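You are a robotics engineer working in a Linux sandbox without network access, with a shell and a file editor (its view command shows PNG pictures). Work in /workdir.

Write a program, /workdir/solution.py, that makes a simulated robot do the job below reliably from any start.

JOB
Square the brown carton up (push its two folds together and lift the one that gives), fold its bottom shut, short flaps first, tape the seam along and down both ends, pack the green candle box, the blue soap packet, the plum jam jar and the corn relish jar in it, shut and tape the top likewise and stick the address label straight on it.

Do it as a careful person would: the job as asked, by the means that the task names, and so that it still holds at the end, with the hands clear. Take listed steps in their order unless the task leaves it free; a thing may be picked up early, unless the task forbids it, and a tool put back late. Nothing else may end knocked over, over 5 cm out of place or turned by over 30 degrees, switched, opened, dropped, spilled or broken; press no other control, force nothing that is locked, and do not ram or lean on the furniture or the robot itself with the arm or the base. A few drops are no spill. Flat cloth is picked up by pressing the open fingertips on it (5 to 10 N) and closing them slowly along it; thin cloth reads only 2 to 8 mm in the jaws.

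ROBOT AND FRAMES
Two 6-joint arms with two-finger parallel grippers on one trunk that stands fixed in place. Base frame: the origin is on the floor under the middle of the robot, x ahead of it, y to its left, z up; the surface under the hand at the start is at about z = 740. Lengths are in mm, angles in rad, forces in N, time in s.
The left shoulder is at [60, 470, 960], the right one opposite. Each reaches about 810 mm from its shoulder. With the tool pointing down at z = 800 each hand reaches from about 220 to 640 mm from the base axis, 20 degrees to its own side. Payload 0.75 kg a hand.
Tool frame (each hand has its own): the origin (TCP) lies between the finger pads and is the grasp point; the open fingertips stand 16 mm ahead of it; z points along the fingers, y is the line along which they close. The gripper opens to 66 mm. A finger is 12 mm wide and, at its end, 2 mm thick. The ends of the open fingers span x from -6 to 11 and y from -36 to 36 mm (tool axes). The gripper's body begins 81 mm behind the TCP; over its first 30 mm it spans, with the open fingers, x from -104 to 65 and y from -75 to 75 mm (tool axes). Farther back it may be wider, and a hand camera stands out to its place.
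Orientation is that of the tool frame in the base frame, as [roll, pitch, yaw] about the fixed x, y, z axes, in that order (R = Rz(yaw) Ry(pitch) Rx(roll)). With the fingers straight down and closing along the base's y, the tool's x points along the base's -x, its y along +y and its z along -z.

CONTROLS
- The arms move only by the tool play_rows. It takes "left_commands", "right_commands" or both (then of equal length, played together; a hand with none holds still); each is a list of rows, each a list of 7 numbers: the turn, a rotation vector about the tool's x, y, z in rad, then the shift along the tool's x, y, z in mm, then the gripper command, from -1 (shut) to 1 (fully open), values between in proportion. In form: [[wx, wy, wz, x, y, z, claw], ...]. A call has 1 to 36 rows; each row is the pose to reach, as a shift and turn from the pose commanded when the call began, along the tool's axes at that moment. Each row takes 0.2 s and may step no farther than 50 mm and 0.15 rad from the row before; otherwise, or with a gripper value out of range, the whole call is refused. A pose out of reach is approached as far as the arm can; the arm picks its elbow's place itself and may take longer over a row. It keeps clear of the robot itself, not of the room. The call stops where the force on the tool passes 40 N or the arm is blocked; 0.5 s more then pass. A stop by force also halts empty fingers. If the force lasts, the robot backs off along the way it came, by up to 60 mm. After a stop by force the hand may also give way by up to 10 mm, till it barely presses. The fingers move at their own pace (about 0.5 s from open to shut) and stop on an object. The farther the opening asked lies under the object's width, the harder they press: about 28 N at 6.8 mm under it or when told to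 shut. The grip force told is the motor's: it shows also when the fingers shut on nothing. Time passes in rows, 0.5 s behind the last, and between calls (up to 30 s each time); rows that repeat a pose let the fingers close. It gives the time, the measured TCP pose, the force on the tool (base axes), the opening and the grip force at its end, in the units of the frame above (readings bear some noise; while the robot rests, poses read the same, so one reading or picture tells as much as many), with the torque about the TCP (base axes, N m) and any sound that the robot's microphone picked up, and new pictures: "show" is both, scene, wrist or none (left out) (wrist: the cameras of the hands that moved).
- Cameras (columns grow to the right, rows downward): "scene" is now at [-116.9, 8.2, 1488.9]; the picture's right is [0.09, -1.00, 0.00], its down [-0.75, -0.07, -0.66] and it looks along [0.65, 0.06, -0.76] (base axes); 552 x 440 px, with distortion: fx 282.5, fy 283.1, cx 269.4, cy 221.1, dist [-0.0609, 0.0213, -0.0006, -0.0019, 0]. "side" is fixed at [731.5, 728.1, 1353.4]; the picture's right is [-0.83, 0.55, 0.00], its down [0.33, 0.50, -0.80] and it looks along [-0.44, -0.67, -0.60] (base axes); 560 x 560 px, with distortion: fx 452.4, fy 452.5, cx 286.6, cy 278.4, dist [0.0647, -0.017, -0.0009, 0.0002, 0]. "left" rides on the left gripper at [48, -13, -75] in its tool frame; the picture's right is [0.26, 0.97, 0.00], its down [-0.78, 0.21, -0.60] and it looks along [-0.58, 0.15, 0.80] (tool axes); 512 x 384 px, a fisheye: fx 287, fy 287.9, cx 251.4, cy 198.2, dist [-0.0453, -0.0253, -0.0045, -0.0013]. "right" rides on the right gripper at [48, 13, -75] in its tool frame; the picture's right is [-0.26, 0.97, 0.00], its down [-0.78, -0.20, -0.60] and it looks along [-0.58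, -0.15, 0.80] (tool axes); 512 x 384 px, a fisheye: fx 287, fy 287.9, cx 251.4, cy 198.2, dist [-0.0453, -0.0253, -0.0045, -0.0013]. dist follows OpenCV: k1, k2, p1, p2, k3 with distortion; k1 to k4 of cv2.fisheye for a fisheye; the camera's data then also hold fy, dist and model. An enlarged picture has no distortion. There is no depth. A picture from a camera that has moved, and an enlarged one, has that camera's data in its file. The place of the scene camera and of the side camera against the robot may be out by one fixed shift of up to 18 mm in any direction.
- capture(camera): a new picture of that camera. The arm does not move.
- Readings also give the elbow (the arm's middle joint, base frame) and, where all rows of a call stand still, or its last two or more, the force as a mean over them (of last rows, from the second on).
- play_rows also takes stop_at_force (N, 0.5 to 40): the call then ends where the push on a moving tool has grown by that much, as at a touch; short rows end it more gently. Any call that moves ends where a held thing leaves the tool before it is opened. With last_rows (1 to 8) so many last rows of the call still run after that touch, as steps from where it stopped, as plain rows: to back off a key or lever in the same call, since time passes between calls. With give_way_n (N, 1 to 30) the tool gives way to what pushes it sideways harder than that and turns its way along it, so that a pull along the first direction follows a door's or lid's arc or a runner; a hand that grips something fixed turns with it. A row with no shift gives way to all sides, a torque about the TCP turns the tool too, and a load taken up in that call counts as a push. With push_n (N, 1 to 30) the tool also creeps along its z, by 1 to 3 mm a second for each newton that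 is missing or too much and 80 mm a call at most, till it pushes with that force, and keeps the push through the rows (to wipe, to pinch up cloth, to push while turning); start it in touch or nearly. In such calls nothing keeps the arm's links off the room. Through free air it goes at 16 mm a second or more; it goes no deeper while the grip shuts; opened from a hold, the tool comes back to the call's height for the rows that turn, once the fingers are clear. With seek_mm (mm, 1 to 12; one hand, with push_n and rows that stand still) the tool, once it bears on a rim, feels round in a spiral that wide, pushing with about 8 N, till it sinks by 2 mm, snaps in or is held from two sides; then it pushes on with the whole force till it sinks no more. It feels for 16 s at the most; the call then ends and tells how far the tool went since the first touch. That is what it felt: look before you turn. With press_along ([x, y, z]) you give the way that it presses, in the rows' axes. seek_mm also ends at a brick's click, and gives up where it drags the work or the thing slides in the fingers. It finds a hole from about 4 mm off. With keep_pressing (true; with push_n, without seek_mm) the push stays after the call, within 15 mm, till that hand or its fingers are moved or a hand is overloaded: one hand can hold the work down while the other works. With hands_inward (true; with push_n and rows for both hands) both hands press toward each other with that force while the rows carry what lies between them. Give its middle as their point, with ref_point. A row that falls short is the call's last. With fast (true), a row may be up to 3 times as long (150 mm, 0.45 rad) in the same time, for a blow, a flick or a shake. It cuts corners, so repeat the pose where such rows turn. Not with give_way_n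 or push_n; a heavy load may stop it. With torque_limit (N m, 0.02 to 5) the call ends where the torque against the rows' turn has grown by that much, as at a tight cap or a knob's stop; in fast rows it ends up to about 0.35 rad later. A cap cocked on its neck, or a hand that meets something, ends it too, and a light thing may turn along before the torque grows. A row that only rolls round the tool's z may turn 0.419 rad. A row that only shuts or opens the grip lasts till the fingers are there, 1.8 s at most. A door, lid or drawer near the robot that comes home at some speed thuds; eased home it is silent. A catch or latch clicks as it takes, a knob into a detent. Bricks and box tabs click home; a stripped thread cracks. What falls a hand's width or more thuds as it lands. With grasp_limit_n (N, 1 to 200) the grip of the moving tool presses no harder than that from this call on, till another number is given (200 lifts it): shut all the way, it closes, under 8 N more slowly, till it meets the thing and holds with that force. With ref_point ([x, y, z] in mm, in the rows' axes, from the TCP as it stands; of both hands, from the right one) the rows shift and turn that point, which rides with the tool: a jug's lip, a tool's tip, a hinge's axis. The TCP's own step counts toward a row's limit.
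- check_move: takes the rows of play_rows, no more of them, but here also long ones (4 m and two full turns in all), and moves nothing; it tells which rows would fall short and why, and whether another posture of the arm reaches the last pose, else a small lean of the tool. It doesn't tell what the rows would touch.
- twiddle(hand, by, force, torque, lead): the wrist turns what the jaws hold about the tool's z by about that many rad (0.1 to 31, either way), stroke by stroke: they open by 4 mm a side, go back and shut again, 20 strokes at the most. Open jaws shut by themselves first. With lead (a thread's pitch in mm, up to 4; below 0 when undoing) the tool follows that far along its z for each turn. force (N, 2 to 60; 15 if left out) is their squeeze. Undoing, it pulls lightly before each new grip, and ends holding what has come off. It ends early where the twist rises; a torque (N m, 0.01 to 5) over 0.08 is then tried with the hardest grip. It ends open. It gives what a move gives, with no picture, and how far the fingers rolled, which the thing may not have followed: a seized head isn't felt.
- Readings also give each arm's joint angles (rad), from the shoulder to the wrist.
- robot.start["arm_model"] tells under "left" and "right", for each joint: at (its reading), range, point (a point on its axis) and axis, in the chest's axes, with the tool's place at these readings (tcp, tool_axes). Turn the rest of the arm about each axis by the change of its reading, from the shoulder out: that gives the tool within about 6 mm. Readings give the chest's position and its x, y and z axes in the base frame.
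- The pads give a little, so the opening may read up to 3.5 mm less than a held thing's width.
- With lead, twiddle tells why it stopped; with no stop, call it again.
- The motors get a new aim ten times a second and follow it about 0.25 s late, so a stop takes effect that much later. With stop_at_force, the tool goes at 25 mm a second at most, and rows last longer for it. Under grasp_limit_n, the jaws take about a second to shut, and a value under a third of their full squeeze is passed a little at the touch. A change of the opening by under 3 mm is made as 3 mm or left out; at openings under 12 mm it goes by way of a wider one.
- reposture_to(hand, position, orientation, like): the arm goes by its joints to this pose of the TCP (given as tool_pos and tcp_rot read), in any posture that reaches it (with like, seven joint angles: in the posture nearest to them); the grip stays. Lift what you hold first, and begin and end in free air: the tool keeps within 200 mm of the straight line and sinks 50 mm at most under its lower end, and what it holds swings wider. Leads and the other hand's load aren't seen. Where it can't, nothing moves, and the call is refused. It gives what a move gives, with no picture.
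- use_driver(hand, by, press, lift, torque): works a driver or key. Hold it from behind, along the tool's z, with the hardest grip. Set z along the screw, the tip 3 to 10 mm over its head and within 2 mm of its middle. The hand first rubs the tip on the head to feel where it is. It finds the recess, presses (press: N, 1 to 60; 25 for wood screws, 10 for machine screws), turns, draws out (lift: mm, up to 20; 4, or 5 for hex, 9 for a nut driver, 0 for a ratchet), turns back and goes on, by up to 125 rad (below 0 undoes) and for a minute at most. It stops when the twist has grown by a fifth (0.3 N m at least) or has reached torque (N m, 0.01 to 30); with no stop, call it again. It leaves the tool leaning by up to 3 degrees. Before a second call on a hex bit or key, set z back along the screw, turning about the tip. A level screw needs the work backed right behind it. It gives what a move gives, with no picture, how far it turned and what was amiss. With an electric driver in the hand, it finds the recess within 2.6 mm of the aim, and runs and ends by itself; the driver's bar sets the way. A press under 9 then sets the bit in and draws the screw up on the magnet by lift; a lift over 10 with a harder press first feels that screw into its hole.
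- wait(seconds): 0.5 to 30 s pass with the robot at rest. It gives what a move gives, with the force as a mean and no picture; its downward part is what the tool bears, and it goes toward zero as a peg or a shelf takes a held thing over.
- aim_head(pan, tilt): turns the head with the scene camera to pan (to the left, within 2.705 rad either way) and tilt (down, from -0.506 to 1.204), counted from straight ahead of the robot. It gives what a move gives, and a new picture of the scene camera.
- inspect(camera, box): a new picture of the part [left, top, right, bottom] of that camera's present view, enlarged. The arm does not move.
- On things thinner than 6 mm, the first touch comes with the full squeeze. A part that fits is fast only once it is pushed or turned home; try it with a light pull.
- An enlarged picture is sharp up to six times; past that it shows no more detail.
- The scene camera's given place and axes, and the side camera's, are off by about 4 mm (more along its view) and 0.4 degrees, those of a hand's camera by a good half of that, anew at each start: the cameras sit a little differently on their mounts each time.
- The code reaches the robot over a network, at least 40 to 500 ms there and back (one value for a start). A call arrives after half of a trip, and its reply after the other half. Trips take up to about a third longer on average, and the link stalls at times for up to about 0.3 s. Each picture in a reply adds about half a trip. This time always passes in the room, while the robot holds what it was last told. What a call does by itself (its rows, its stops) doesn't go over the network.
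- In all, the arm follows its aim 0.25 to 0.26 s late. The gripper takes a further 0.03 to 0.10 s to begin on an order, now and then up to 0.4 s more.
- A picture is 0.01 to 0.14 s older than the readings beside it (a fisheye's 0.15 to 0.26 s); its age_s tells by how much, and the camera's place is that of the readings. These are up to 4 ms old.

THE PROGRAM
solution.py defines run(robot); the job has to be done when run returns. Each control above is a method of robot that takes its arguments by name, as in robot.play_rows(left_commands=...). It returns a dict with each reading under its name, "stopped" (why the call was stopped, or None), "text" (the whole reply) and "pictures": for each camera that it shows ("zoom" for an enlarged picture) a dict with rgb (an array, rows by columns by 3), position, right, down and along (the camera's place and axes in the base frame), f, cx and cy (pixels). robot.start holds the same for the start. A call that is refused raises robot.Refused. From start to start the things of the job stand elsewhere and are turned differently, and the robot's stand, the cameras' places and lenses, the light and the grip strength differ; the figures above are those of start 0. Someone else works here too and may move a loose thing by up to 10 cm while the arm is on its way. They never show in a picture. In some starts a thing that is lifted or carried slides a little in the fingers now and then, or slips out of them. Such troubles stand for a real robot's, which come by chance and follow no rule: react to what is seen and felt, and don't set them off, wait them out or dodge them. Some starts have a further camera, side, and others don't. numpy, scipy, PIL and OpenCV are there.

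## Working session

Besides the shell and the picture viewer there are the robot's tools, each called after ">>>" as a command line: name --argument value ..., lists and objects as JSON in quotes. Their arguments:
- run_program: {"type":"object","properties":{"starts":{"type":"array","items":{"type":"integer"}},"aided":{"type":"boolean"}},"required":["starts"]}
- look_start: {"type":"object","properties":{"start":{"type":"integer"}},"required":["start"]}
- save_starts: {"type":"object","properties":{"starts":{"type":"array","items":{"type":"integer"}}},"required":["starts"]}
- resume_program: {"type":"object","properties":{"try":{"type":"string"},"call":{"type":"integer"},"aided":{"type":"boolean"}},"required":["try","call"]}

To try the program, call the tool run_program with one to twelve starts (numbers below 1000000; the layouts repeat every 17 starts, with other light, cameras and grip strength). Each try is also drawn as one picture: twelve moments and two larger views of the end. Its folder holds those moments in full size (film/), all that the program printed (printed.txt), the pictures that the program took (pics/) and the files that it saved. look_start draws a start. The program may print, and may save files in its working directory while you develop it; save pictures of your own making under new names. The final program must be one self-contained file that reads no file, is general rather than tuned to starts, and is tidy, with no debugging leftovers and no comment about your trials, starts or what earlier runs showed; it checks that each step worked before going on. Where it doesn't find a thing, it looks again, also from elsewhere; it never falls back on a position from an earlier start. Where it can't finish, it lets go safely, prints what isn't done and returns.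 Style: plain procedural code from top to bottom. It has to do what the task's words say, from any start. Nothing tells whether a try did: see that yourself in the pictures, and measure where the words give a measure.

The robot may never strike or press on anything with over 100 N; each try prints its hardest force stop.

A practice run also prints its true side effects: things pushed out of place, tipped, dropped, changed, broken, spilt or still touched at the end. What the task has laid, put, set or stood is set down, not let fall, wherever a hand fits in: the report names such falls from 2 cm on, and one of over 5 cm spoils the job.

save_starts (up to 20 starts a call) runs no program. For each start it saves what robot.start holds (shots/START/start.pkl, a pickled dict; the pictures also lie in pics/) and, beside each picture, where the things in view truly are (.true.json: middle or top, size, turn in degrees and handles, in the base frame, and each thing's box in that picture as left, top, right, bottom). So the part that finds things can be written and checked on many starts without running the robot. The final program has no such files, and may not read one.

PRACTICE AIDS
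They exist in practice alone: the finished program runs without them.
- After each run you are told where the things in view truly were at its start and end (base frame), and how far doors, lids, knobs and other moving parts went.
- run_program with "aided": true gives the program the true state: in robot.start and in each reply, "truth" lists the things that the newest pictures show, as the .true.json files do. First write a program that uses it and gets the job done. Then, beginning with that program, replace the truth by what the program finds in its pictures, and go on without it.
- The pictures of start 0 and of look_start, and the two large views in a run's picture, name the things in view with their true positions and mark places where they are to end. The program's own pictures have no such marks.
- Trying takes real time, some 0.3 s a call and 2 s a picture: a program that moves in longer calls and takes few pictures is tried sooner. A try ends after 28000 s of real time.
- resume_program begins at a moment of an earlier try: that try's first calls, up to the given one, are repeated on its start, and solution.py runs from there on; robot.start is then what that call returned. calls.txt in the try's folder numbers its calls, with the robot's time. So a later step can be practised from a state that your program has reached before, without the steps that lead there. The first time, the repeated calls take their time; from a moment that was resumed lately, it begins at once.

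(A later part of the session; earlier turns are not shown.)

>>> run_program --starts '[210,213,215,216,217,218,219,220,223,224,230,231]' --aided true

```text
start 210: the program ran to its end; ended at 1254 s after 636 calls; force stops 0; side effects: none; picture: runs/109_start210/film.png
truly, at the start (base frame, mm): brown carton middle [306.0, -20.0, 742.0], turned -93.0 degrees; green candle box middle [287.0, 407.0, 760.0], turned 162.0 degrees; brown carton inside top [262.0, -18.0, 828.0], turned -93.0 degrees; blue soap packet middle [327.0, 176.0, 755.0], turned 84.0 degrees; plum jam jar middle [253.0, 296.0, 773.0], turned 9.0 degrees; corn relish jar middle [242.0, 206.0, 773.0], turned -81.0 degrees; address label middle [434.0, -411.0, 815.0], turned -126.0 degrees; brown carton back wall middle [298.0, -189.0, 752.0], turned to 178.0 degrees (shut 90.0, open 0.0); brown carton back top flap middle [392.0, -194.0, 752.0], turned to 0.0 degrees (shut 90.0, open 0.0); brown carton front top flap middle [400.0, -24.0, 742.0], turned to 0.0 degrees (shut 90.0, open 0.0); brown carton left wall middle [308.0, 15.0, 749.0], turned to 2.0 degrees (shut 90.0, open 0.0); brown carton left top flap middle [398.0, 11.0, 749.0], turned to 0.0 degrees (shut 90.0, open 0.0); brown carton right wall middle [296.0, -225.0, 745.0], turned to 2.0 degrees (shut 90.0, open 0.0); brown carton right top flap middle [386.0, -229.0, 745.0], turned to -0.0 degrees (shut 90.0, open 0.0); brown carton back bottom flap middle [204.0, -185.0, 752.0], turned to 0.0 degrees (shut 90.0, open 0.0); brown carton front bottom flap middle [213.0, -15.0, 742.0], turned to 0.0 degrees (shut 90.0, open 0.0)
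truly, at the end (base frame, mm): brown carton middle [337.0, 77.0, 792.0], turned 42.0 degrees; green candle box middle [459.0, 0.0, 767.0], turned 41.0 degrees; brown carton inside top [394.0, 12.0, 748.0], turned 42.0 degrees; blue soap packet middle [466.0, 0.0, 802.0], turned -139.0 degrees; plum jam jar middle [434.0, 76.0, 781.0], turned -101.0 degrees; corn relish jar middle [379.0, 30.0, 777.0], turned -70.0 degrees; address label middle [430.0, -11.0, 845.0], turned -47.0 degrees; label feeder middle [455.0, -426.0, 777.0], turned -126.0 degrees
truly, parts that move: brown carton back wall turns from 90 (shut) to 0 (open) degrees: 178 at the start, 45 to 178 on the way, 91.3 at the end; brown carton back top flap turns from 90 (shut) to 0 (open) degrees: 0 at the start, -83 to 90.3 on the way, 90.2 at the end; brown carton front top flap turns from 90 (shut) to 0 (open) degrees: 0 at the start, -83.1 to 90.3 on the way, 90.1 at the end; brown carton left wall turns from 90 (shut) to 0 (open) degrees: 2 at the start, 2 to 135 on the way, 88.7 at the end; brown carton left top flap turns from 90 (shut) to 0 (open) degrees: 0 at the start, 0 to 162.9 on the way, 90 at the end; brown carton right wall turns from 90 (shut) to 0 (open) degrees: 2 at the start, 2 to 135 on the way, 88.7 at the end; brown carton right top flap turns from 90 (shut) to 0 (open) degrees: -0 at the start, -0.2 to 103.7 on the way, 90 at the end; brown carton back bottom flap turns from 90 (shut) to 0 (open) degrees: 0 at the start, -14.3 to 90.4 on the way, 90 at the end
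done 1251.9

start 213: the program ran to its end; ended at 1242 s after 613 calls; force stops 0; side effects: none; picture: runs/109_start213/film.png
truly, at the start (base frame, mm): green candle box middle [473.0, 333.0, 760.0], turned -102.0 degrees; brown carton inside top [424.0, -68.0, 828.0], turned -109.0 degrees; blue soap packet middle [472.0, 110.0, 755.0], turned -12.0 degrees; plum jam jar middle [369.0, 322.0, 773.0], turned -14.0 degrees; corn relish jar middle [360.0, 135.0, 773.0], turned 38.0 degrees; address label middle [574.0, -412.0, 815.0], turned -79.0 degrees; brown carton back bottom flap middle [322.0, -213.0, 752.0], turned to 0.0 degrees (shut 90.0, open 0.0); brown carton right bottom flap middle [315.0, -247.0, 745.0], turned to -0.0 degrees (shut 90.0, open 0.0); brown carton back wall middle [411.0, -243.0, 752.0], turned to 178.0 degrees (shut 90.0, open 0.0); brown carton front bottom flap middle [377.0, -52.0, 742.0], turned to 0.0 degrees (shut 90.0, open 0.0); brown carton right wall middle [400.0, -276.0, 745.0], turned to 2.0 degrees (shut 90.0, open 0.0); brown carton left bottom flap middle [392.0, -20.0, 749.0], turned to 0.0 degrees (shut 90.0, open 0.0); brown carton left wall middle [477.0, -49.0, 749.0], turned to 2.0 degrees (shut 90.0, open 0.0); brown carton back top flap middle [500.0, -273.0, 752.0], turned to 0.0 degrees (shut 90.0, open 0.0); brown carton right top flap middle [485.0, -305.0, 745.0], turned to -0.0 degrees (shut 90.0, open 0.0); red tape gun middle [631.0, 281.0, 769.0], turned -76.0 degrees
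truly, at the end (base frame, mm): brown carton middle [324.0, 85.0, 792.0], turned 46.0 degrees; green candle box middle [451.0, 11.0, 767.0], turned -132.0 degrees; brown carton inside top [386.0, 24.0, 748.0], turned 46.0 degrees; blue soap packet middle [457.0, 13.0, 802.0], turned -134.0 degrees; plum jam jar middle [417.0, 86.0, 781.0], turned -29.0 degrees; corn relish jar middle [368.0, 39.0, 777.0], turned 83.0 degrees; address label middle [417.0, -3.0, 845.0], turned -41.0 degrees; label feeder middle [599.0, -407.0, 777.0], turned -79.0 degrees
truly, parts that move: brown carton back bottom flap turns from 90 (shut) to 0 (open) degrees: 0 at the start, -12.8 to 90.4 on the way, 90 at the end; brown carton right bottom flap turns from 90 (shut) to 0 (open) degrees: -0 at the start, -0 to 172 on the way, 89.7 at the end; brown carton back wall turns from 90 (shut) to 0 (open) degrees: 178 at the start, 45 to 178 on the way, 90.7 at the end; brown carton front bottom flap turns from 90 (shut) to 0 (open) degrees: 0 at the start, -1.2 to 90.5 on the way, 90 at the end; brown carton right wall turns from 90 (shut) to 0 (open) degrees: 2 at the start, 2 to 135 on the way, 89.3 at the end; brown carton left bottom flap turns from 90 (shut) to 0 (open) degrees: 0 at the start, 0 to 171.5 on the way, 89.7 at the end; brown carton left wall turns from 90 (shut) to 0 (open) degrees: 2 at the start, 2 to 135 on the way, 89.3 at the end; brown carton back top flap turns from 90 (shut) to 0 (open) degrees: 0 at the start, -74.5 to 90.3 on the way, 90.2 at the end
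done 1239.5

start 215: the program ran to its end; ended at 1062 s after 624 calls; force stops 0; side effects: none; picture: runs/109_start215/film.png
truly, at the start (base frame, mm): brown carton middle [322.0, 52.0, 742.0], turned -80.0 degrees; green candle box middle [359.0, 437.0, 760.0], turned -92.0 degrees; brown carton inside top [278.0, 45.0, 828.0], turned -80.0 degrees; blue soap packet middle [363.0, 340.0, 755.0], turned -1.0 degrees; plum jam jar middle [282.0, 440.0, 773.0], turned -179.0 degrees; corn relish jar middle [273.0, 312.0, 773.0], turned -25.0 degrees; address label middle [407.0, -308.0, 815.0], turned -123.0 degrees; brown carton left wall middle [316.0, 87.0, 749.0], turned to 2.0 degrees (shut 90.0, open 0.0); brown carton left bottom flap middle [227.0, 72.0, 749.0], turned to 0.0 degrees (shut 90.0, open 0.0); brown carton front bottom flap middle [229.0, 37.0, 742.0], turned to 0.0 degrees (shut 90.0, open 0.0); brown carton left top flap middle [405.0, 102.0, 749.0], turned to 0.0 degrees (shut 90.0, open 0.0); brown carton front top flap middle [414.0, 68.0, 742.0], turned to 0.0 degrees (shut 90.0, open 0.0); brown carton back wall middle [351.0, -115.0, 752.0], turned to 178.0 degrees (shut 90.0, open 0.0); brown carton back bottom flap middle [258.0, -131.0, 752.0], turned to 0.0 degrees (shut 90.0, open 0.0); brown carton back top flap middle [443.0, -99.0, 752.0], turned to 0.0 degrees (shut 90.0, open 0.0); red tape gun middle [517.0, 445.0, 769.0], turned -100.0 degrees
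truly, at the end (base frame, mm): brown carton middle [308.0, 83.0, 792.0], turned 44.0 degrees; green candle box middle [432.0, 7.0, 767.0], turned 45.0 degrees; brown carton inside top [368.0, 21.0, 748.0], turned 44.0 degrees; blue soap packet middle [436.0, 4.0, 802.0], turned 45.0 degrees; plum jam jar middle [402.0, 81.0, 781.0], turned 104.0 degrees; corn relish jar middle [349.0, 34.0, 777.0], turned 18.0 degrees; address label middle [399.0, -6.0, 845.0], turned -45.0 degrees; label feeder middle [429.0, -322.0, 777.0], turned -123.0 degrees; red tape gun middle [516.0, 445.0, 769.0], turned -98.0 degrees
truly, parts that move: brown carton left wall turns from 90 (shut) to 0 (open) degrees: 2 at the start, 2 to 135 on the way, 90.6 at the end; brown carton left bottom flap turns from 90 (shut) to 0 (open) degrees: 0 at the start, 0 to 170.1 on the way, 89.7 at the end; brown carton front bottom flap turns from 90 (shut) to 0 (open) degrees: 0 at the start, -0.8 to 90.4 on the way, 90 at the end; brown carton left top flap turns from 90 (shut) to 0 (open) degrees: 0 at the start, 0 to 159.6 on the way, 90 at the end; brown carton front top flap turns from 90 (shut) to 0 (open) degrees: 0 at the start, -85.3 to 90.3 on the way, 90.1 at the end; brown carton back wall turns from 90 (shut) to 0 (open) degrees: 178 at the start, 45 to 178 on the way, 89.4 at the end; brown carton back bottom flap turns from 90 (shut) to 0 (open) degrees: 0 at the start, -11.9 to 90.4 on the way, 90 at the end; brown carton back top flap turns from 90 (shut) to 0 (open) degrees: 0 at the start, -86.2 to 90.3 on the way, 90.2 at the end
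done 1061.6

start 216: the program ran to its end; ended at 1328 s after 627 calls; force stops 0; side effects: none; picture: runs/109_start216/film.png
truly, at the start (base frame, mm): brown carton middle [393.0, 115.0, 742.0], turned -89.0 degrees; green candle box middle [403.0, 466.0, 760.0], turned 85.0 degrees; brown carton inside top [349.0, 114.0, 828.0], turned -89.0 degrees; blue soap packet middle [370.0, 341.0, 755.0], turned 16.0 degrees; plum jam jar middle [307.0, 489.0, 773.0], turned -89.0 degrees; corn relish jar middle [279.0, 276.0, 773.0], turned -155.0 degrees; address label middle [428.0, -322.0, 815.0], turned -59.0 degrees; brown carton back wall middle [397.0, -55.0, 752.0], turned to 178.0 degrees (shut 90.0, open 0.0); brown carton back bottom flap middle [303.0, -57.0, 752.0], turned to 0.0 degrees (shut 90.0, open 0.0); brown carton front bottom flap middle [299.0, 113.0, 742.0], turned to 0.0 degrees (shut 90.0, open 0.0); brown carton back top flap middle [490.0, -53.0, 752.0], turned to 0.0 degrees (shut 90.0, open 0.0); brown carton left wall middle [393.0, 150.0, 749.0], turned to 2.0 degrees (shut 90.0, open 0.0); brown carton left bottom flap middle [303.0, 148.0, 749.0], turned to 0.0 degrees (shut 90.0, open 0.0); brown carton front top flap middle [487.0, 117.0, 742.0], turned to 0.0 degrees (shut 90.0, open 0.0); brown carton left top flap middle [483.0, 152.0, 749.0], turned to 0.0 degrees (shut 90.0, open 0.0); leaflet middle [693.0, -10.0, 873.0], turned -93.0 degrees
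truly, at the end (base frame, mm): brown carton middle [317.0, 73.0, 792.0], turned 42.0 degrees; green candle box middle [434.0, -9.0, 767.0], turned -138.0 degrees; brown carton inside top [375.0, 9.0, 748.0], turned 42.0 degrees; blue soap packet middle [436.0, -14.0, 802.0], turned 43.0 degrees; plum jam jar middle [408.0, 70.0, 781.0], turned -135.0 degrees; corn relish jar middle [358.0, 23.0, 777.0], turned -112.0 degrees; address label middle [400.0, -23.0, 845.0], turned -48.0 degrees; label feeder middle [458.0, -315.0, 777.0], turned -66.0 degrees; red tape gun middle [550.0, 402.0, 769.0], turned -89.0 degrees
truly, parts that move: brown carton back wall turns from 90 (shut) to 0 (open) degrees: 178 at the start, 45 to 178 on the way, 89.6 at the end; brown carton back bottom flap turns from 90 (shut) to 0 (open) degrees: 0 at the start, -17.6 to 90.7 on the way, 90 at the end; brown carton front bottom flap turns from 90 (shut) to 0 (open) degrees: 0 at the start, -1.1 to 90.8 on the way, 90 at the end; brown carton back top flap turns from 90 (shut) to 0 (open) degrees: 0 at the start, -81.4 to 90.3 on the way, 90.2 at the end; brown carton left wall turns from 90 (shut) to 0 (open) degrees: 2 at the start, 2 to 119.6 on the way, 90.4 at the end; brown carton left bottom flap turns from 90 (shut) to 0 (open) degrees: 0 at the start, 0 to 172 on the way, 94.8 at the end; brown carton front top flap turns from 90 (shut) to 0 (open) degrees: 0 at the start, -85.8 to 90.3 on the way, 90.1 at the end; brown carton left top flap turns from 90 (shut) to 0 (open) degrees: 0 at the start, 0 to 161.4 on the way, 89.9 at the end
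open_carton: the carton has sunk back
done 1325.5

start 217: the program ran to its end; ended at 1416 s after 776 calls; force stops 0; side effects: none; picture: runs/109_start217/film.png
truly, at the start (base frame, mm): green candle box middle [461.0, 463.0, 760.0], turned -77.0 degrees; brown carton inside top [425.0, 98.0, 828.0], turned -109.0 degrees; blue soap packet middle [373.0, 302.0, 755.0], turned 78.0 degrees; plum jam jar middle [478.0, 327.0, 773.0], turned 92.0 degrees; corn relish jar middle [337.0, 486.0, 773.0], turned 129.0 degrees; address label middle [430.0, -314.0, 815.0], turned -68.0 degrees; brown carton back bottom flap middle [324.0, -47.0, 752.0], turned to 0.0 degrees (shut 90.0, open 0.0); brown carton back wall middle [413.0, -77.0, 752.0], turned to 178.0 degrees (shut 90.0, open 0.0); brown carton right bottom flap middle [316.0, -82.0, 745.0], turned to -0.0 degrees (shut 90.0, open 0.0); brown carton front bottom flap middle [379.0, 114.0, 742.0], turned to 0.0 degrees (shut 90.0, open 0.0); brown carton left bottom flap middle [394.0, 146.0, 749.0], turned to 0.0 degrees (shut 90.0, open 0.0); brown carton left wall middle [479.0, 117.0, 749.0], turned to 2.0 degrees (shut 90.0, open 0.0); brown carton back top flap middle [502.0, -108.0, 752.0], turned to 0.0 degrees (shut 90.0, open 0.0); brown carton front top flap middle [556.0, 53.0, 742.0], turned to 0.0 degrees (shut 90.0, open 0.0); brown carton left top flap middle [564.0, 87.0, 749.0], turned to 0.0 degrees (shut 90.0, open 0.0); red tape gun middle [603.0, 406.0, 769.0], turned -88.0 degrees
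truly, at the end (base frame, mm): brown carton middle [342.0, 76.0, 792.0], turned 46.0 degrees; green candle box middle [462.0, 2.0, 767.0], turned 46.0 degrees; brown carton inside top [404.0, 15.0, 748.0], turned 46.0 degrees; blue soap packet middle [465.0, -3.0, 802.0], turned -132.0 degrees; plum jam jar middle [439.0, 79.0, 781.0], turned 78.0 degrees; corn relish jar middle [386.0, 29.0, 777.0], turned 116.0 degrees; address label middle [435.0, -12.0, 845.0], turned -42.0 degrees; label feeder middle [454.0, -304.0, 777.0], turned -68.0 degrees
truly, parts that move: brown carton back bottom flap turns from 90 (shut) to 0 (open) degrees: 0 at the start, -12.8 to 90.4 on the way, 90 at the end; brown carton back wall turns from 90 (shut) to 0 (open) degrees: 178 at the start, 45 to 178 on the way, 88.8 at the end; brown carton right bottom flap turns from 90 (shut) to 0 (open) degrees: -0 at the start, -0 to 172 on the way, 89.7 at the end; brown carton front bottom flap turns from 90 (shut) to 0 (open) degrees: 0 at the start, -1.4 to 90.5 on the way, 90 at the end; brown carton left bottom flap turns from 90 (shut) to 0 (open) degrees: 0 at the start, 0 to 171.4 on the way, 89.7 at the end; brown carton left wall turns from 90 (shut) to 0 (open) degrees: 2 at the start, 2 to 135 on the way, 91.2 at the end; brown carton back top flap turns from 90 (shut) to 0 (open) degrees: 0 at the start, -79.6 to 90.3 on the way, 90.2 at the end; brown carton front top flap turns from 90 (shut) to 0 (open) degrees: 0 at the start, -86.5 to 90.3 on the way, 90.1 at the end
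done 1414.5

start 218: the program ran to its end; ended at 1250 s after 627 calls; force stops 0; side effects: none; picture: runs/109_start218/film.png
truly, at the start (base frame, mm): brown carton middle [348.0, -29.0, 742.0], turned -78.0 degrees; green candle box middle [390.0, 375.0, 760.0], turned 84.0 degrees; brown carton inside top [305.0, -39.0, 828.0], turned -78.0 degrees; blue soap packet middle [288.0, 239.0, 755.0], turned 179.0 degrees; plum jam jar middle [315.0, 392.0, 773.0], turned -75.0 degrees; corn relish jar middle [335.0, 171.0, 773.0], turned -80.0 degrees; address label middle [536.0, -420.0, 815.0], turned -112.0 degrees; brown carton left bottom flap middle [253.0, -15.0, 749.0], turned to 0.0 degrees (shut 90.0, open 0.0); brown carton front bottom flap middle [257.0, -50.0, 742.0], turned to 0.0 degrees (shut 90.0, open 0.0); brown carton left wall middle [341.0, 5.0, 749.0], turned to 2.0 degrees (shut 90.0, open 0.0); brown carton back bottom flap middle [293.0, -216.0, 752.0], turned to 0.0 degrees (shut 90.0, open 0.0); brown carton left top flap middle [428.0, 24.0, 749.0], turned to 0.0 degrees (shut 90.0, open 0.0); brown carton back wall middle [385.0, -195.0, 752.0], turned to 178.0 degrees (shut 90.0, open 0.0); brown carton front top flap middle [440.0, -9.0, 742.0], turned to 0.0 degrees (shut 90.0, open 0.0); brown carton right bottom flap middle [305.0, -249.0, 745.0], turned to -0.0 degrees (shut 90.0, open 0.0); brown carton right wall middle [393.0, -230.0, 745.0], turned to 2.0 degrees (shut 90.0, open 0.0)
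truly, at the end (base frame, mm): brown carton middle [315.0, 80.0, 792.0], turned 42.0 degrees; green candle box middle [431.0, -1.0, 767.0], turned 43.0 degrees; brown carton inside top [372.0, 15.0, 748.0], turned 42.0 degrees; blue soap packet middle [438.0, -9.0, 802.0], turned 40.0 degrees; plum jam jar middle [410.0, 76.0, 781.0], turned -92.0 degrees; corn relish jar middle [359.0, 29.0, 777.0], turned -38.0 degrees; address label middle [400.0, -15.0, 845.0], turned -45.0 degrees; label feeder middle [561.0, -430.0, 777.0], turned -112.0 degrees
truly, parts that move: brown carton left bottom flap turns from 90 (shut) to 0 (open) degrees: 0 at the start, 0 to 172 on the way, 89.7 at the end; brown carton front bottom flap turns from 90 (shut) to 0 (open) degrees: 0 at the start, -1.1 to 90.6 on the way, 90 at the end; brown carton left wall turns from 90 (shut) to 0 (open) degrees: 2 at the start, 2 to 135 on the way, 89.3 at the end; brown carton back bottom flap turns from 90 (shut) to 0 (open) degrees: 0 at the start, -13.1 to 90.5 on the way, 90 at the end; brown carton left top flap turns from 90 (shut) to 0 (open) degrees: 0 at the start, 0 to 160.4 on the way, 91.5 at the end; brown carton back wall turns from 90 (shut) to 0 (open) degrees: 178 at the start, 45 to 178 on the way, 90.7 at the end; brown carton front top flap turns from 90 (shut) to 0 (open) degrees: 0 at the start, -82 to 90.3 on the way, 90.1 at the end; brown carton right bottom flap turns from 90 (shut) to 0 (open) degrees: -0 at the start, -0 to 172 on the way, 89.7 at the end
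done 1247.8

start 219: the program ran to its end; ended at 1211 s after 634 calls; force stops 0; side effects: none; picture: runs/109_start219/film.png
truly, at the start (base frame, mm): brown carton middle [345.0, 48.0, 742.0], turned -75.0 degrees; green candle box middle [300.0, 455.0, 760.0], turned -8.0 degrees; brown carton inside top [302.0, 36.0, 828.0], turned -75.0 degrees; blue soap packet middle [450.0, 298.0, 755.0], turned -113.0 degrees; plum jam jar middle [313.0, 335.0, 773.0], turned -75.0 degrees; corn relish jar middle [274.0, 252.0, 773.0], turned -113.0 degrees; address label middle [401.0, -343.0, 815.0], turned -126.0 degrees; brown carton left wall middle [336.0, 81.0, 749.0], turned to 2.0 degrees (shut 90.0, open 0.0); brown carton back wall middle [389.0, -116.0, 752.0], turned to 178.0 degrees (shut 90.0, open 0.0); brown carton front bottom flap middle [254.0, 23.0, 742.0], turned to 0.0 degrees (shut 90.0, open 0.0); brown carton left bottom flap middle [249.0, 58.0, 749.0], turned to 0.0 degrees (shut 90.0, open 0.0); brown carton front top flap middle [435.0, 72.0, 742.0], turned to 0.0 degrees (shut 90.0, open 0.0); brown carton left top flap middle [422.0, 105.0, 749.0], turned to 0.0 degrees (shut 90.0, open 0.0); brown carton back bottom flap middle [299.0, -141.0, 752.0], turned to 0.0 degrees (shut 90.0, open 0.0); brown carton back top flap middle [480.0, -92.0, 752.0], turned to 0.0 degrees (shut 90.0, open 0.0); brown carton right wall middle [398.0, -151.0, 745.0], turned to 2.0 degrees (shut 90.0, open 0.0)
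truly, at the end (base frame, mm): brown carton middle [311.0, 85.0, 792.0], turned 41.0 degrees; green candle box middle [431.0, 7.0, 767.0], turned -138.0 degrees; brown carton inside top [369.0, 20.0, 748.0], turned 41.0 degrees; blue soap packet middle [439.0, 5.0, 802.0], turned 42.0 degrees; plum jam jar middle [407.0, 82.0, 781.0], turned -93.0 degrees; corn relish jar middle [354.0, 29.0, 777.0], turned -102.0 degrees; address label middle [399.0, -10.0, 845.0], turned -48.0 degrees; label feeder middle [422.0, -358.0, 777.0], turned -126.0 degrees
truly, parts that move: brown carton left wall turns from 90 (shut) to 0 (open) degrees: 2 at the start, 2 to 135 on the way, 88.7 at the end; brown carton back wall turns from 90 (shut) to 0 (open) degrees: 178 at the start, 45 to 178 on the way, 91.3 at the end; brown carton front bottom flap turns from 90 (shut) to 0 (open) degrees: 0 at the start, -1.2 to 90.5 on the way, 90 at the end; brown carton left bottom flap turns from 90 (shut) to 0 (open) degrees: 0 at the start, 0 to 171.2 on the way, 90.5 at the end; brown carton front top flap turns from 90 (shut) to 0 (open) degrees: 0 at the start, -81.9 to 90.3 on the way, 90.1 at the end; brown carton left top flap turns from 90 (shut) to 0 (open) degrees: 0 at the start, 0 to 161.6 on the way, 89.9 at the end; brown carton back bottom flap turns from 90 (shut) to 0 (open) degrees: 0 at the start, -13.7 to 90.4 on the way, 90 at the end; brown carton back top flap turns from 90 (shut) to 0 (open) degrees: 0 at the start, -83 to 90.3 on the way, 90.2 at the end
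done 1209.7

start 220: the program ran to its end; ended at 1238 s after 650 calls; force stops 0; side effects: none; picture: runs/109_start220/film.png
truly, at the start (base frame, mm): brown carton middle [359.0, 124.0, 742.0], turned -88.0 degrees; green candle box middle [450.0, 439.0, 760.0], turned -88.0 degrees; brown carton inside top [315.0, 122.0, 828.0], turned -88.0 degrees; blue soap packet middle [396.0, 326.0, 755.0], turned 16.0 degrees; plum jam jar middle [299.0, 486.0, 773.0], turned -104.0 degrees; corn relish jar middle [288.0, 373.0, 773.0], turned 111.0 degrees; address label middle [448.0, -246.0, 815.0], turned -77.0 degrees; brown carton back bottom flap middle [272.0, -49.0, 752.0], turned to 0.0 degrees (shut 90.0, open 0.0); brown carton back wall middle [365.0, -46.0, 752.0], turned to 178.0 degrees (shut 90.0, open 0.0); brown carton front bottom flap middle [266.0, 121.0, 742.0], turned to 0.0 degrees (shut 90.0, open 0.0); brown carton left bottom flap middle [268.0, 156.0, 749.0], turned to 0.0 degrees (shut 90.0, open 0.0); brown carton left wall middle [358.0, 159.0, 749.0], turned to 2.0 degrees (shut 90.0, open 0.0); brown carton back top flap middle [459.0, -42.0, 752.0], turned to 0.0 degrees (shut 90.0, open 0.0); brown carton front top flap middle [453.0, 127.0, 742.0], turned to 0.0 degrees (shut 90.0, open 0.0); brown carton left top flap middle [448.0, 162.0, 749.0], turned to 0.0 degrees (shut 90.0, open 0.0); red tape gun middle [585.0, 490.0, 769.0], turned -95.0 degrees
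truly, at the end (base frame, mm): brown carton middle [295.0, 104.0, 792.0], turned 37.0 degrees; green candle box middle [406.0, 9.0, 767.0], turned 38.0 degrees; brown carton inside top [348.0, 35.0, 748.0], turned 37.0 degrees; blue soap packet middle [405.0, 9.0, 802.0], turned 37.0 degrees; plum jam jar middle [384.0, 93.0, 781.0], turned -155.0 degrees; corn relish jar middle [327.0, 48.0, 777.0], turned 89.0 degrees; address label middle [378.0, 1.0, 845.0], turned -52.0 degrees; red tape gun middle [588.0, 495.0, 769.0], turned -94.0 degrees
truly, parts that move: brown carton back bottom flap turns from 90 (shut) to 0 (open) degrees: 0 at the start, -14.8 to 90.5 on the way, 90 at the end; brown carton back wall turns from 90 (shut) to 0 (open) degrees: 178 at the start, 45 to 178 on the way, 90.5 at the end; brown carton front bottom flap turns from 90 (shut) to 0 (open) degrees: 0 at the start, -0.7 to 90.6 on the way, 90 at the end; brown carton left bottom flap turns from 90 (shut) to 0 (open) degrees: 0 at the start, 0 to 172 on the way, 89.7 at the end; brown carton left wall turns from 90 (shut) to 0 (open) degrees: 2 at the start, 2 to 135 on the way, 89.5 at the end; brown carton back top flap turns from 90 (shut) to 0 (open) degrees: 0 at the start, -82.7 to 90.3 on the way, 90.2 at the end; brown carton front top flap turns from 90 (shut) to 0 (open) degrees: 0 at the start, -83 to 90.3 on the way, 90.1 at the end; brown carton left top flap turns from 90 (shut) to 0 (open) degrees: 0 at the start, 0 to 161.7 on the way, 89.9 at the end
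done 1236.5

start 223: the program ran to its end; ended at 1071 s after 602 calls; force stops 0; side effects: none; picture: runs/109_start223/film.png
truly, at the start (base frame, mm): brown carton middle [426.0, 11.0, 742.0], turned -86.0 degrees; green candle box middle [463.0, 357.0, 760.0], turned -48.0 degrees; brown carton inside top [382.0, 7.0, 828.0], turned -86.0 degrees; blue soap packet middle [468.0, 209.0, 755.0], turned 14.0 degrees; plum jam jar middle [332.0, 316.0, 773.0], turned -75.0 degrees; corn relish jar middle [377.0, 233.0, 773.0], turned -95.0 degrees; address label middle [472.0, -403.0, 815.0], turned -129.0 degrees; brown carton front bottom flap middle [332.0, 4.0, 742.0], turned to 0.0 degrees (shut 90.0, open 0.0); brown carton back bottom flap middle [345.0, -166.0, 752.0], turned to 0.0 degrees (shut 90.0, open 0.0); brown carton left bottom flap middle [334.0, 39.0, 749.0], turned to 0.0 degrees (shut 90.0, open 0.0); brown carton right bottom flap middle [351.0, -201.0, 745.0], turned to -0.0 degrees (shut 90.0, open 0.0); brown carton back wall middle [439.0, -159.0, 752.0], turned to 178.0 degrees (shut 90.0, open 0.0); brown carton left wall middle [423.0, 46.0, 749.0], turned to 2.0 degrees (shut 90.0, open 0.0); brown carton right wall middle [441.0, -194.0, 745.0], turned to 2.0 degrees (shut 90.0, open 0.0); brown carton left top flap middle [513.0, 52.0, 749.0], turned to 0.0 degrees (shut 90.0, open 0.0); brown carton front top flap middle [520.0, 17.0, 742.0], turned to 0.0 degrees (shut 90.0, open 0.0)
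truly, at the end (base frame, mm): brown carton middle [344.0, 64.0, 792.0], turned 43.0 degrees; green candle box middle [464.0, -7.0, 767.0], turned 43.0 degrees; brown carton inside top [404.0, 1.0, 748.0], turned 43.0 degrees; blue soap packet middle [476.0, -17.0, 802.0], turned -136.0 degrees; plum jam jar middle [441.0, 63.0, 781.0], turned -91.0 degrees; corn relish jar middle [392.0, 12.0, 777.0], turned -81.0 degrees; address label middle [438.0, -30.0, 845.0], turned -46.0 degrees; label feeder middle [493.0, -419.0, 777.0], turned -129.0 degrees
truly, parts that move: brown carton front bottom flap turns from 90 (shut) to 0 (open) degrees: 0 at the start, -0.4 to 90.4 on the way, 90 at the end; brown carton back bottom flap turns from 90 (shut) to 0 (open) degrees: 0 at the start, -13.8 to 90.2 on the way, 90 at the end; brown carton left bottom flap turns from 90 (shut) to 0 (open) degrees: 0 at the start, 0 to 172 on the way, 89.7 at the end; brown carton right bottom flap turns from 90 (shut) to 0 (open) degrees: -0 at the start, -0 to 172 on the way, 89.7 at the end; brown carton back wall turns from 90 (shut) to 0 (open) degrees: 178 at the start, 45 to 178 on the way, 90.7 at the end; brown carton left wall turns from 90 (shut) to 0 (open) degrees: 2 at the start, 2 to 135 on the way, 89.3 at the end; brown carton right wall turns from 90 (shut) to 0 (open) degrees: 2 at the start, 2 to 135 on the way, 89.3 at the end; brown carton left top flap turns from 90 (shut) to 0 (open) degrees: 0 at the start, 0 to 163.6 on the way, 89.9 at the end
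done 1070.6

start 224: the program ran to its end; ended at 1084 s after 618 calls; force stops 0; side effects: none; picture: runs/109_start224/film.png
truly, at the start (base frame, mm): brown carton middle [415.0, 5.0, 742.0], turned -90.0 degrees; green candle box middle [415.0, 325.0, 760.0], turned 98.0 degrees; brown carton inside top [370.0, 5.0, 828.0], turned -90.0 degrees; blue soap packet middle [410.0, 198.0, 755.0], turned -4.0 degrees; plum jam jar middle [311.0, 368.0, 773.0], turned 159.0 degrees; corn relish jar middle [305.0, 205.0, 773.0], turned -90.0 degrees; address label middle [495.0, -400.0, 815.0], turned -90.0 degrees; brown carton back bottom flap middle [321.0, -165.0, 752.0], turned to 0.0 degrees (shut 90.0, open 0.0); brown carton back wall middle [415.0, -165.0, 752.0], turned to 178.0 degrees (shut 90.0, open 0.0); brown carton front bottom flap middle [321.0, 5.0, 742.0], turned to 0.0 degrees (shut 90.0, open 0.0); brown carton left bottom flap middle [325.0, 40.0, 749.0], turned to 0.0 degrees (shut 90.0, open 0.0); brown carton left wall middle [415.0, 40.0, 749.0], turned to 2.0 degrees (shut 90.0, open 0.0); brown carton back top flap middle [509.0, -165.0, 752.0], turned to 0.0 degrees (shut 90.0, open 0.0); brown carton front top flap middle [509.0, 5.0, 742.0], turned to 0.0 degrees (shut 90.0, open 0.0); red tape gun middle [550.0, 306.0, 769.0], turned -82.0 degrees; brown carton left top flap middle [505.0, 40.0, 749.0], turned to 0.0 degrees (shut 90.0, open 0.0)
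truly, at the end (base frame, mm): brown carton middle [319.0, 80.0, 792.0], turned 42.0 degrees; green candle box middle [434.0, -1.0, 767.0], turned -136.0 degrees; brown carton inside top [377.0, 15.0, 748.0], turned 42.0 degrees; blue soap packet middle [440.0, -9.0, 802.0], turned -137.0 degrees; plum jam jar middle [412.0, 76.0, 781.0], turned 111.0 degrees; corn relish jar middle [359.0, 31.0, 777.0], turned -107.0 degrees; address label middle [409.0, -15.0, 845.0], turned -45.0 degrees; label feeder middle [521.0, -400.0, 777.0], turned -90.0 degrees
truly, parts that move: brown carton back bottom flap turns from 90 (shut) to 0 (open) degrees: 0 at the start, -12.4 to 90.5 on the way, 90 at the end; brown carton back wall turns from 90 (shut) to 0 (open) degrees: 178 at the start, 45 to 178 on the way, 90.7 at the end; brown carton front bottom flap turns from 90 (shut) to 0 (open) degrees: 0 at the start, -0.7 to 90.6 on the way, 90 at the end; brown carton left bottom flap turns from 90 (shut) to 0 (open) degrees: 0 at the start, 0 to 171.2 on the way, 89.7 at the end; brown carton left wall turns from 90 (shut) to 0 (open) degrees: 2 at the start, 2 to 135 on the way, 89.3 at the end; brown carton back top flap turns from 90 (shut) to 0 (open) degrees: 0 at the start, -80.4 to 90.3 on the way, 90.2 at the end; brown carton front top flap turns from 90 (shut) to 0 (open) degrees: 0 at the start, -83.5 to 90.3 on the way, 90.1 at the end; brown carton left top flap turns from 90 (shut) to 0 (open) degrees: 0 at the start, 0 to 161.5 on the way, 89.9 at the end
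done 1083.2

start 230: the program ran to its end; ended at 1260 s after 646 calls; force stops 0; side effects: none; picture: runs/109_start230/film.png
truly, at the start (base frame, mm): green candle box middle [473.0, 333.0, 760.0], turned -102.0 degrees; brown carton inside top [424.0, -68.0, 828.0], turned -109.0 degrees; blue soap packet middle [472.0, 110.0, 755.0], turned -12.0 degrees; plum jam jar middle [369.0, 322.0, 773.0], turned -14.0 degrees; corn relish jar middle [360.0, 135.0, 773.0], turned 38.0 degrees; address label middle [574.0, -412.0, 815.0], turned -79.0 degrees; brown carton left bottom flap middle [392.0, -20.0, 749.0], turned to 0.0 degrees (shut 90.0, open 0.0); brown carton front bottom flap middle [377.0, -52.0, 742.0], turned to 0.0 degrees (shut 90.0, open 0.0); brown carton back bottom flap middle [322.0, -213.0, 752.0], turned to 0.0 degrees (shut 90.0, open 0.0); brown carton left wall middle [477.0, -49.0, 749.0], turned to 2.0 degrees (shut 90.0, open 0.0); brown carton right bottom flap middle [315.0, -247.0, 745.0], turned to -0.0 degrees (shut 90.0, open 0.0); brown carton back wall middle [411.0, -243.0, 752.0], turned to 178.0 degrees (shut 90.0, open 0.0); brown carton right wall middle [400.0, -276.0, 745.0], turned to 2.0 degrees (shut 90.0, open 0.0); brown carton left top flap middle [562.0, -78.0, 749.0], turned to 0.0 degrees (shut 90.0, open 0.0); red tape gun middle [631.0, 281.0, 769.0], turned -76.0 degrees; brown carton back top flap middle [500.0, -273.0, 752.0], turned to 0.0 degrees (shut 90.0, open 0.0)
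truly, at the end (base frame, mm): brown carton middle [328.0, 77.0, 792.0], turned 46.0 degrees; green candle box middle [457.0, 6.0, 767.0], turned -135.0 degrees; brown carton inside top [390.0, 17.0, 748.0], turned 46.0 degrees; blue soap packet middle [463.0, 8.0, 802.0], turned -130.0 degrees; plum jam jar middle [419.0, 81.0, 781.0], turned -29.0 degrees; corn relish jar middle [372.0, 32.0, 777.0], turned -96.0 degrees; address label middle [416.0, -14.0, 845.0], turned -44.0 degrees; label feeder middle [599.0, -407.0, 777.0], turned -79.0 degrees
truly, parts that move: brown carton left bottom flap turns from 90 (shut) to 0 (open) degrees: 0 at the start, 0 to 170.7 on the way, 89.7 at the end; brown carton front bottom flap turns from 90 (shut) to 0 (open) degrees: 0 at the start, -0.5 to 90.5 on the way, 90 at the end; brown carton back bottom flap turns from 90 (shut) to 0 (open) degrees: 0 at the start, -12.3 to 90.4 on the way, 90 at the end; brown carton left wall turns from 90 (shut) to 0 (open) degrees: 2 at the start, 2 to 135 on the way, 90.6 at the end; brown carton right bottom flap turns from 90 (shut) to 0 (open) degrees: -0 at the start, -0 to 172 on the way, 89.7 at the end; brown carton back wall turns from 90 (shut) to 0 (open) degrees: 178 at the start, 45 to 178 on the way, 89.4 at the end; brown carton right wall turns from 90 (shut) to 0 (open) degrees: 2 at the start, 2 to 135 on the way, 90.6 at the end; brown carton left top flap turns from 90 (shut) to 0 (open) degrees: 0 at the start, 0 to 163 on the way, 89.9 at the end
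pack: stopped in row 1 (left hand): the held thing left the tool; the commanded pose is now the measured one
done 1258.0

start 231: the program ran to its end; ended at 714 s after 428 calls; force stops 0; side effects: none; picture: runs/109_start231/film.png
truly, at the start (base frame, mm): green candle box middle [422.0, 253.0, 760.0], turned -20.0 degrees; brown carton inside top [413.0, -55.0, 828.0], turned -93.0 degrees; blue soap packet middle [459.0, 398.0, 755.0], turned 127.0 degrees; plum jam jar middle [347.0, 357.0, 773.0], turned 126.0 degrees; corn relish jar middle [340.0, 148.0, 773.0], turned -83.0 degrees; address label middle [463.0, -422.0, 815.0], turned -121.0 degrees; brown carton back bottom flap middle [356.0, -222.0, 752.0], turned to 0.0 degrees (shut 90.0, open 0.0); brown carton front bottom flap middle [364.0, -53.0, 742.0], turned to 0.0 degrees (shut 90.0, open 0.0); brown carton left bottom flap middle [369.0, -18.0, 749.0], turned to 0.0 degrees (shut 90.0, open 0.0); brown carton back wall middle [450.0, -226.0, 752.0], turned to 178.0 degrees (shut 90.0, open 0.0); brown carton left wall middle [459.0, -22.0, 749.0], turned to 2.0 degrees (shut 90.0, open 0.0); brown carton back top flap middle [544.0, -230.0, 752.0], turned to 0.0 degrees (shut 90.0, open 0.0); brown carton front top flap middle [551.0, -61.0, 742.0], turned to 0.0 degrees (shut 90.0, open 0.0); brown carton left top flap middle [549.0, -25.0, 749.0], turned to 0.0 degrees (shut 90.0, open 0.0); label feeder middle [485.0, -435.0, 777.0], turned -121.0 degrees; red tape gun middle [620.0, 272.0, 769.0], turned -94.0 degrees
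truly, at the end (base frame, mm): brown carton middle [331.0, 83.0, 792.0], turned 45.0 degrees; green candle box middle [440.0, 201.0, 760.0], turned -22.0 degrees; brown carton inside top [393.0, 22.0, 748.0], turned 45.0 degrees; blue soap packet middle [459.0, 398.0, 755.0], turned 127.0 degrees; plum jam jar middle [347.0, 357.0, 773.0], turned 126.0 degrees; corn relish jar middle [336.0, 268.0, 773.0], turned -83.0 degrees; address label middle [463.0, -422.0, 815.0], turned -121.0 degrees; label feeder middle [485.0, -435.0, 777.0], turned -121.0 degrees
truly, parts that move: brown carton back bottom flap turns from 90 (shut) to 0 (open) degrees: 0 at the start, -11.5 to 90.3 on the way, 90.1 at the end; brown carton front bottom flap turns from 90 (shut) to 0 (open) degrees: 0 at the start, -1.1 to 90.3 on the way, 90.2 at the end; brown carton left bottom flap turns from 90 (shut) to 0 (open) degrees: 0 at the start, 0 to 170.5 on the way, 89.9 at the end; brown carton back wall turns from 90 (shut) to 0 (open) degrees: 178 at the start, 45 to 178 on the way, 91.7 at the end; brown carton left wall turns from 90 (shut) to 0 (open) degrees: 2 at the start, 2 to 135 on the way, 88.3 at the end; brown carton back top flap turns from 90 (shut) to 0 (open) degrees: 0 at the start, -73.7 to 1.8 on the way, -35.8 at the end; brown carton front top flap turns from 90 (shut) to 0 (open) degrees: 0 at the start, -85.9 to 1.3 on the way, -42.3 at the end; brown carton left top flap turns from 90 (shut) to 0 (open) degrees: 0 at the start, 0 to 0.1 on the way, 0.1 at the end
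pack: the green candle box is not to be seen
pack: the green candle box is not to be seen
pack: the green candle box is not to be seen
pack: the green candle box is not to be seen
pack: the green candle box is not to be seen
pack: the green candle box is not to be seen
TROUBLE in pack,'green candle box' given up []
```

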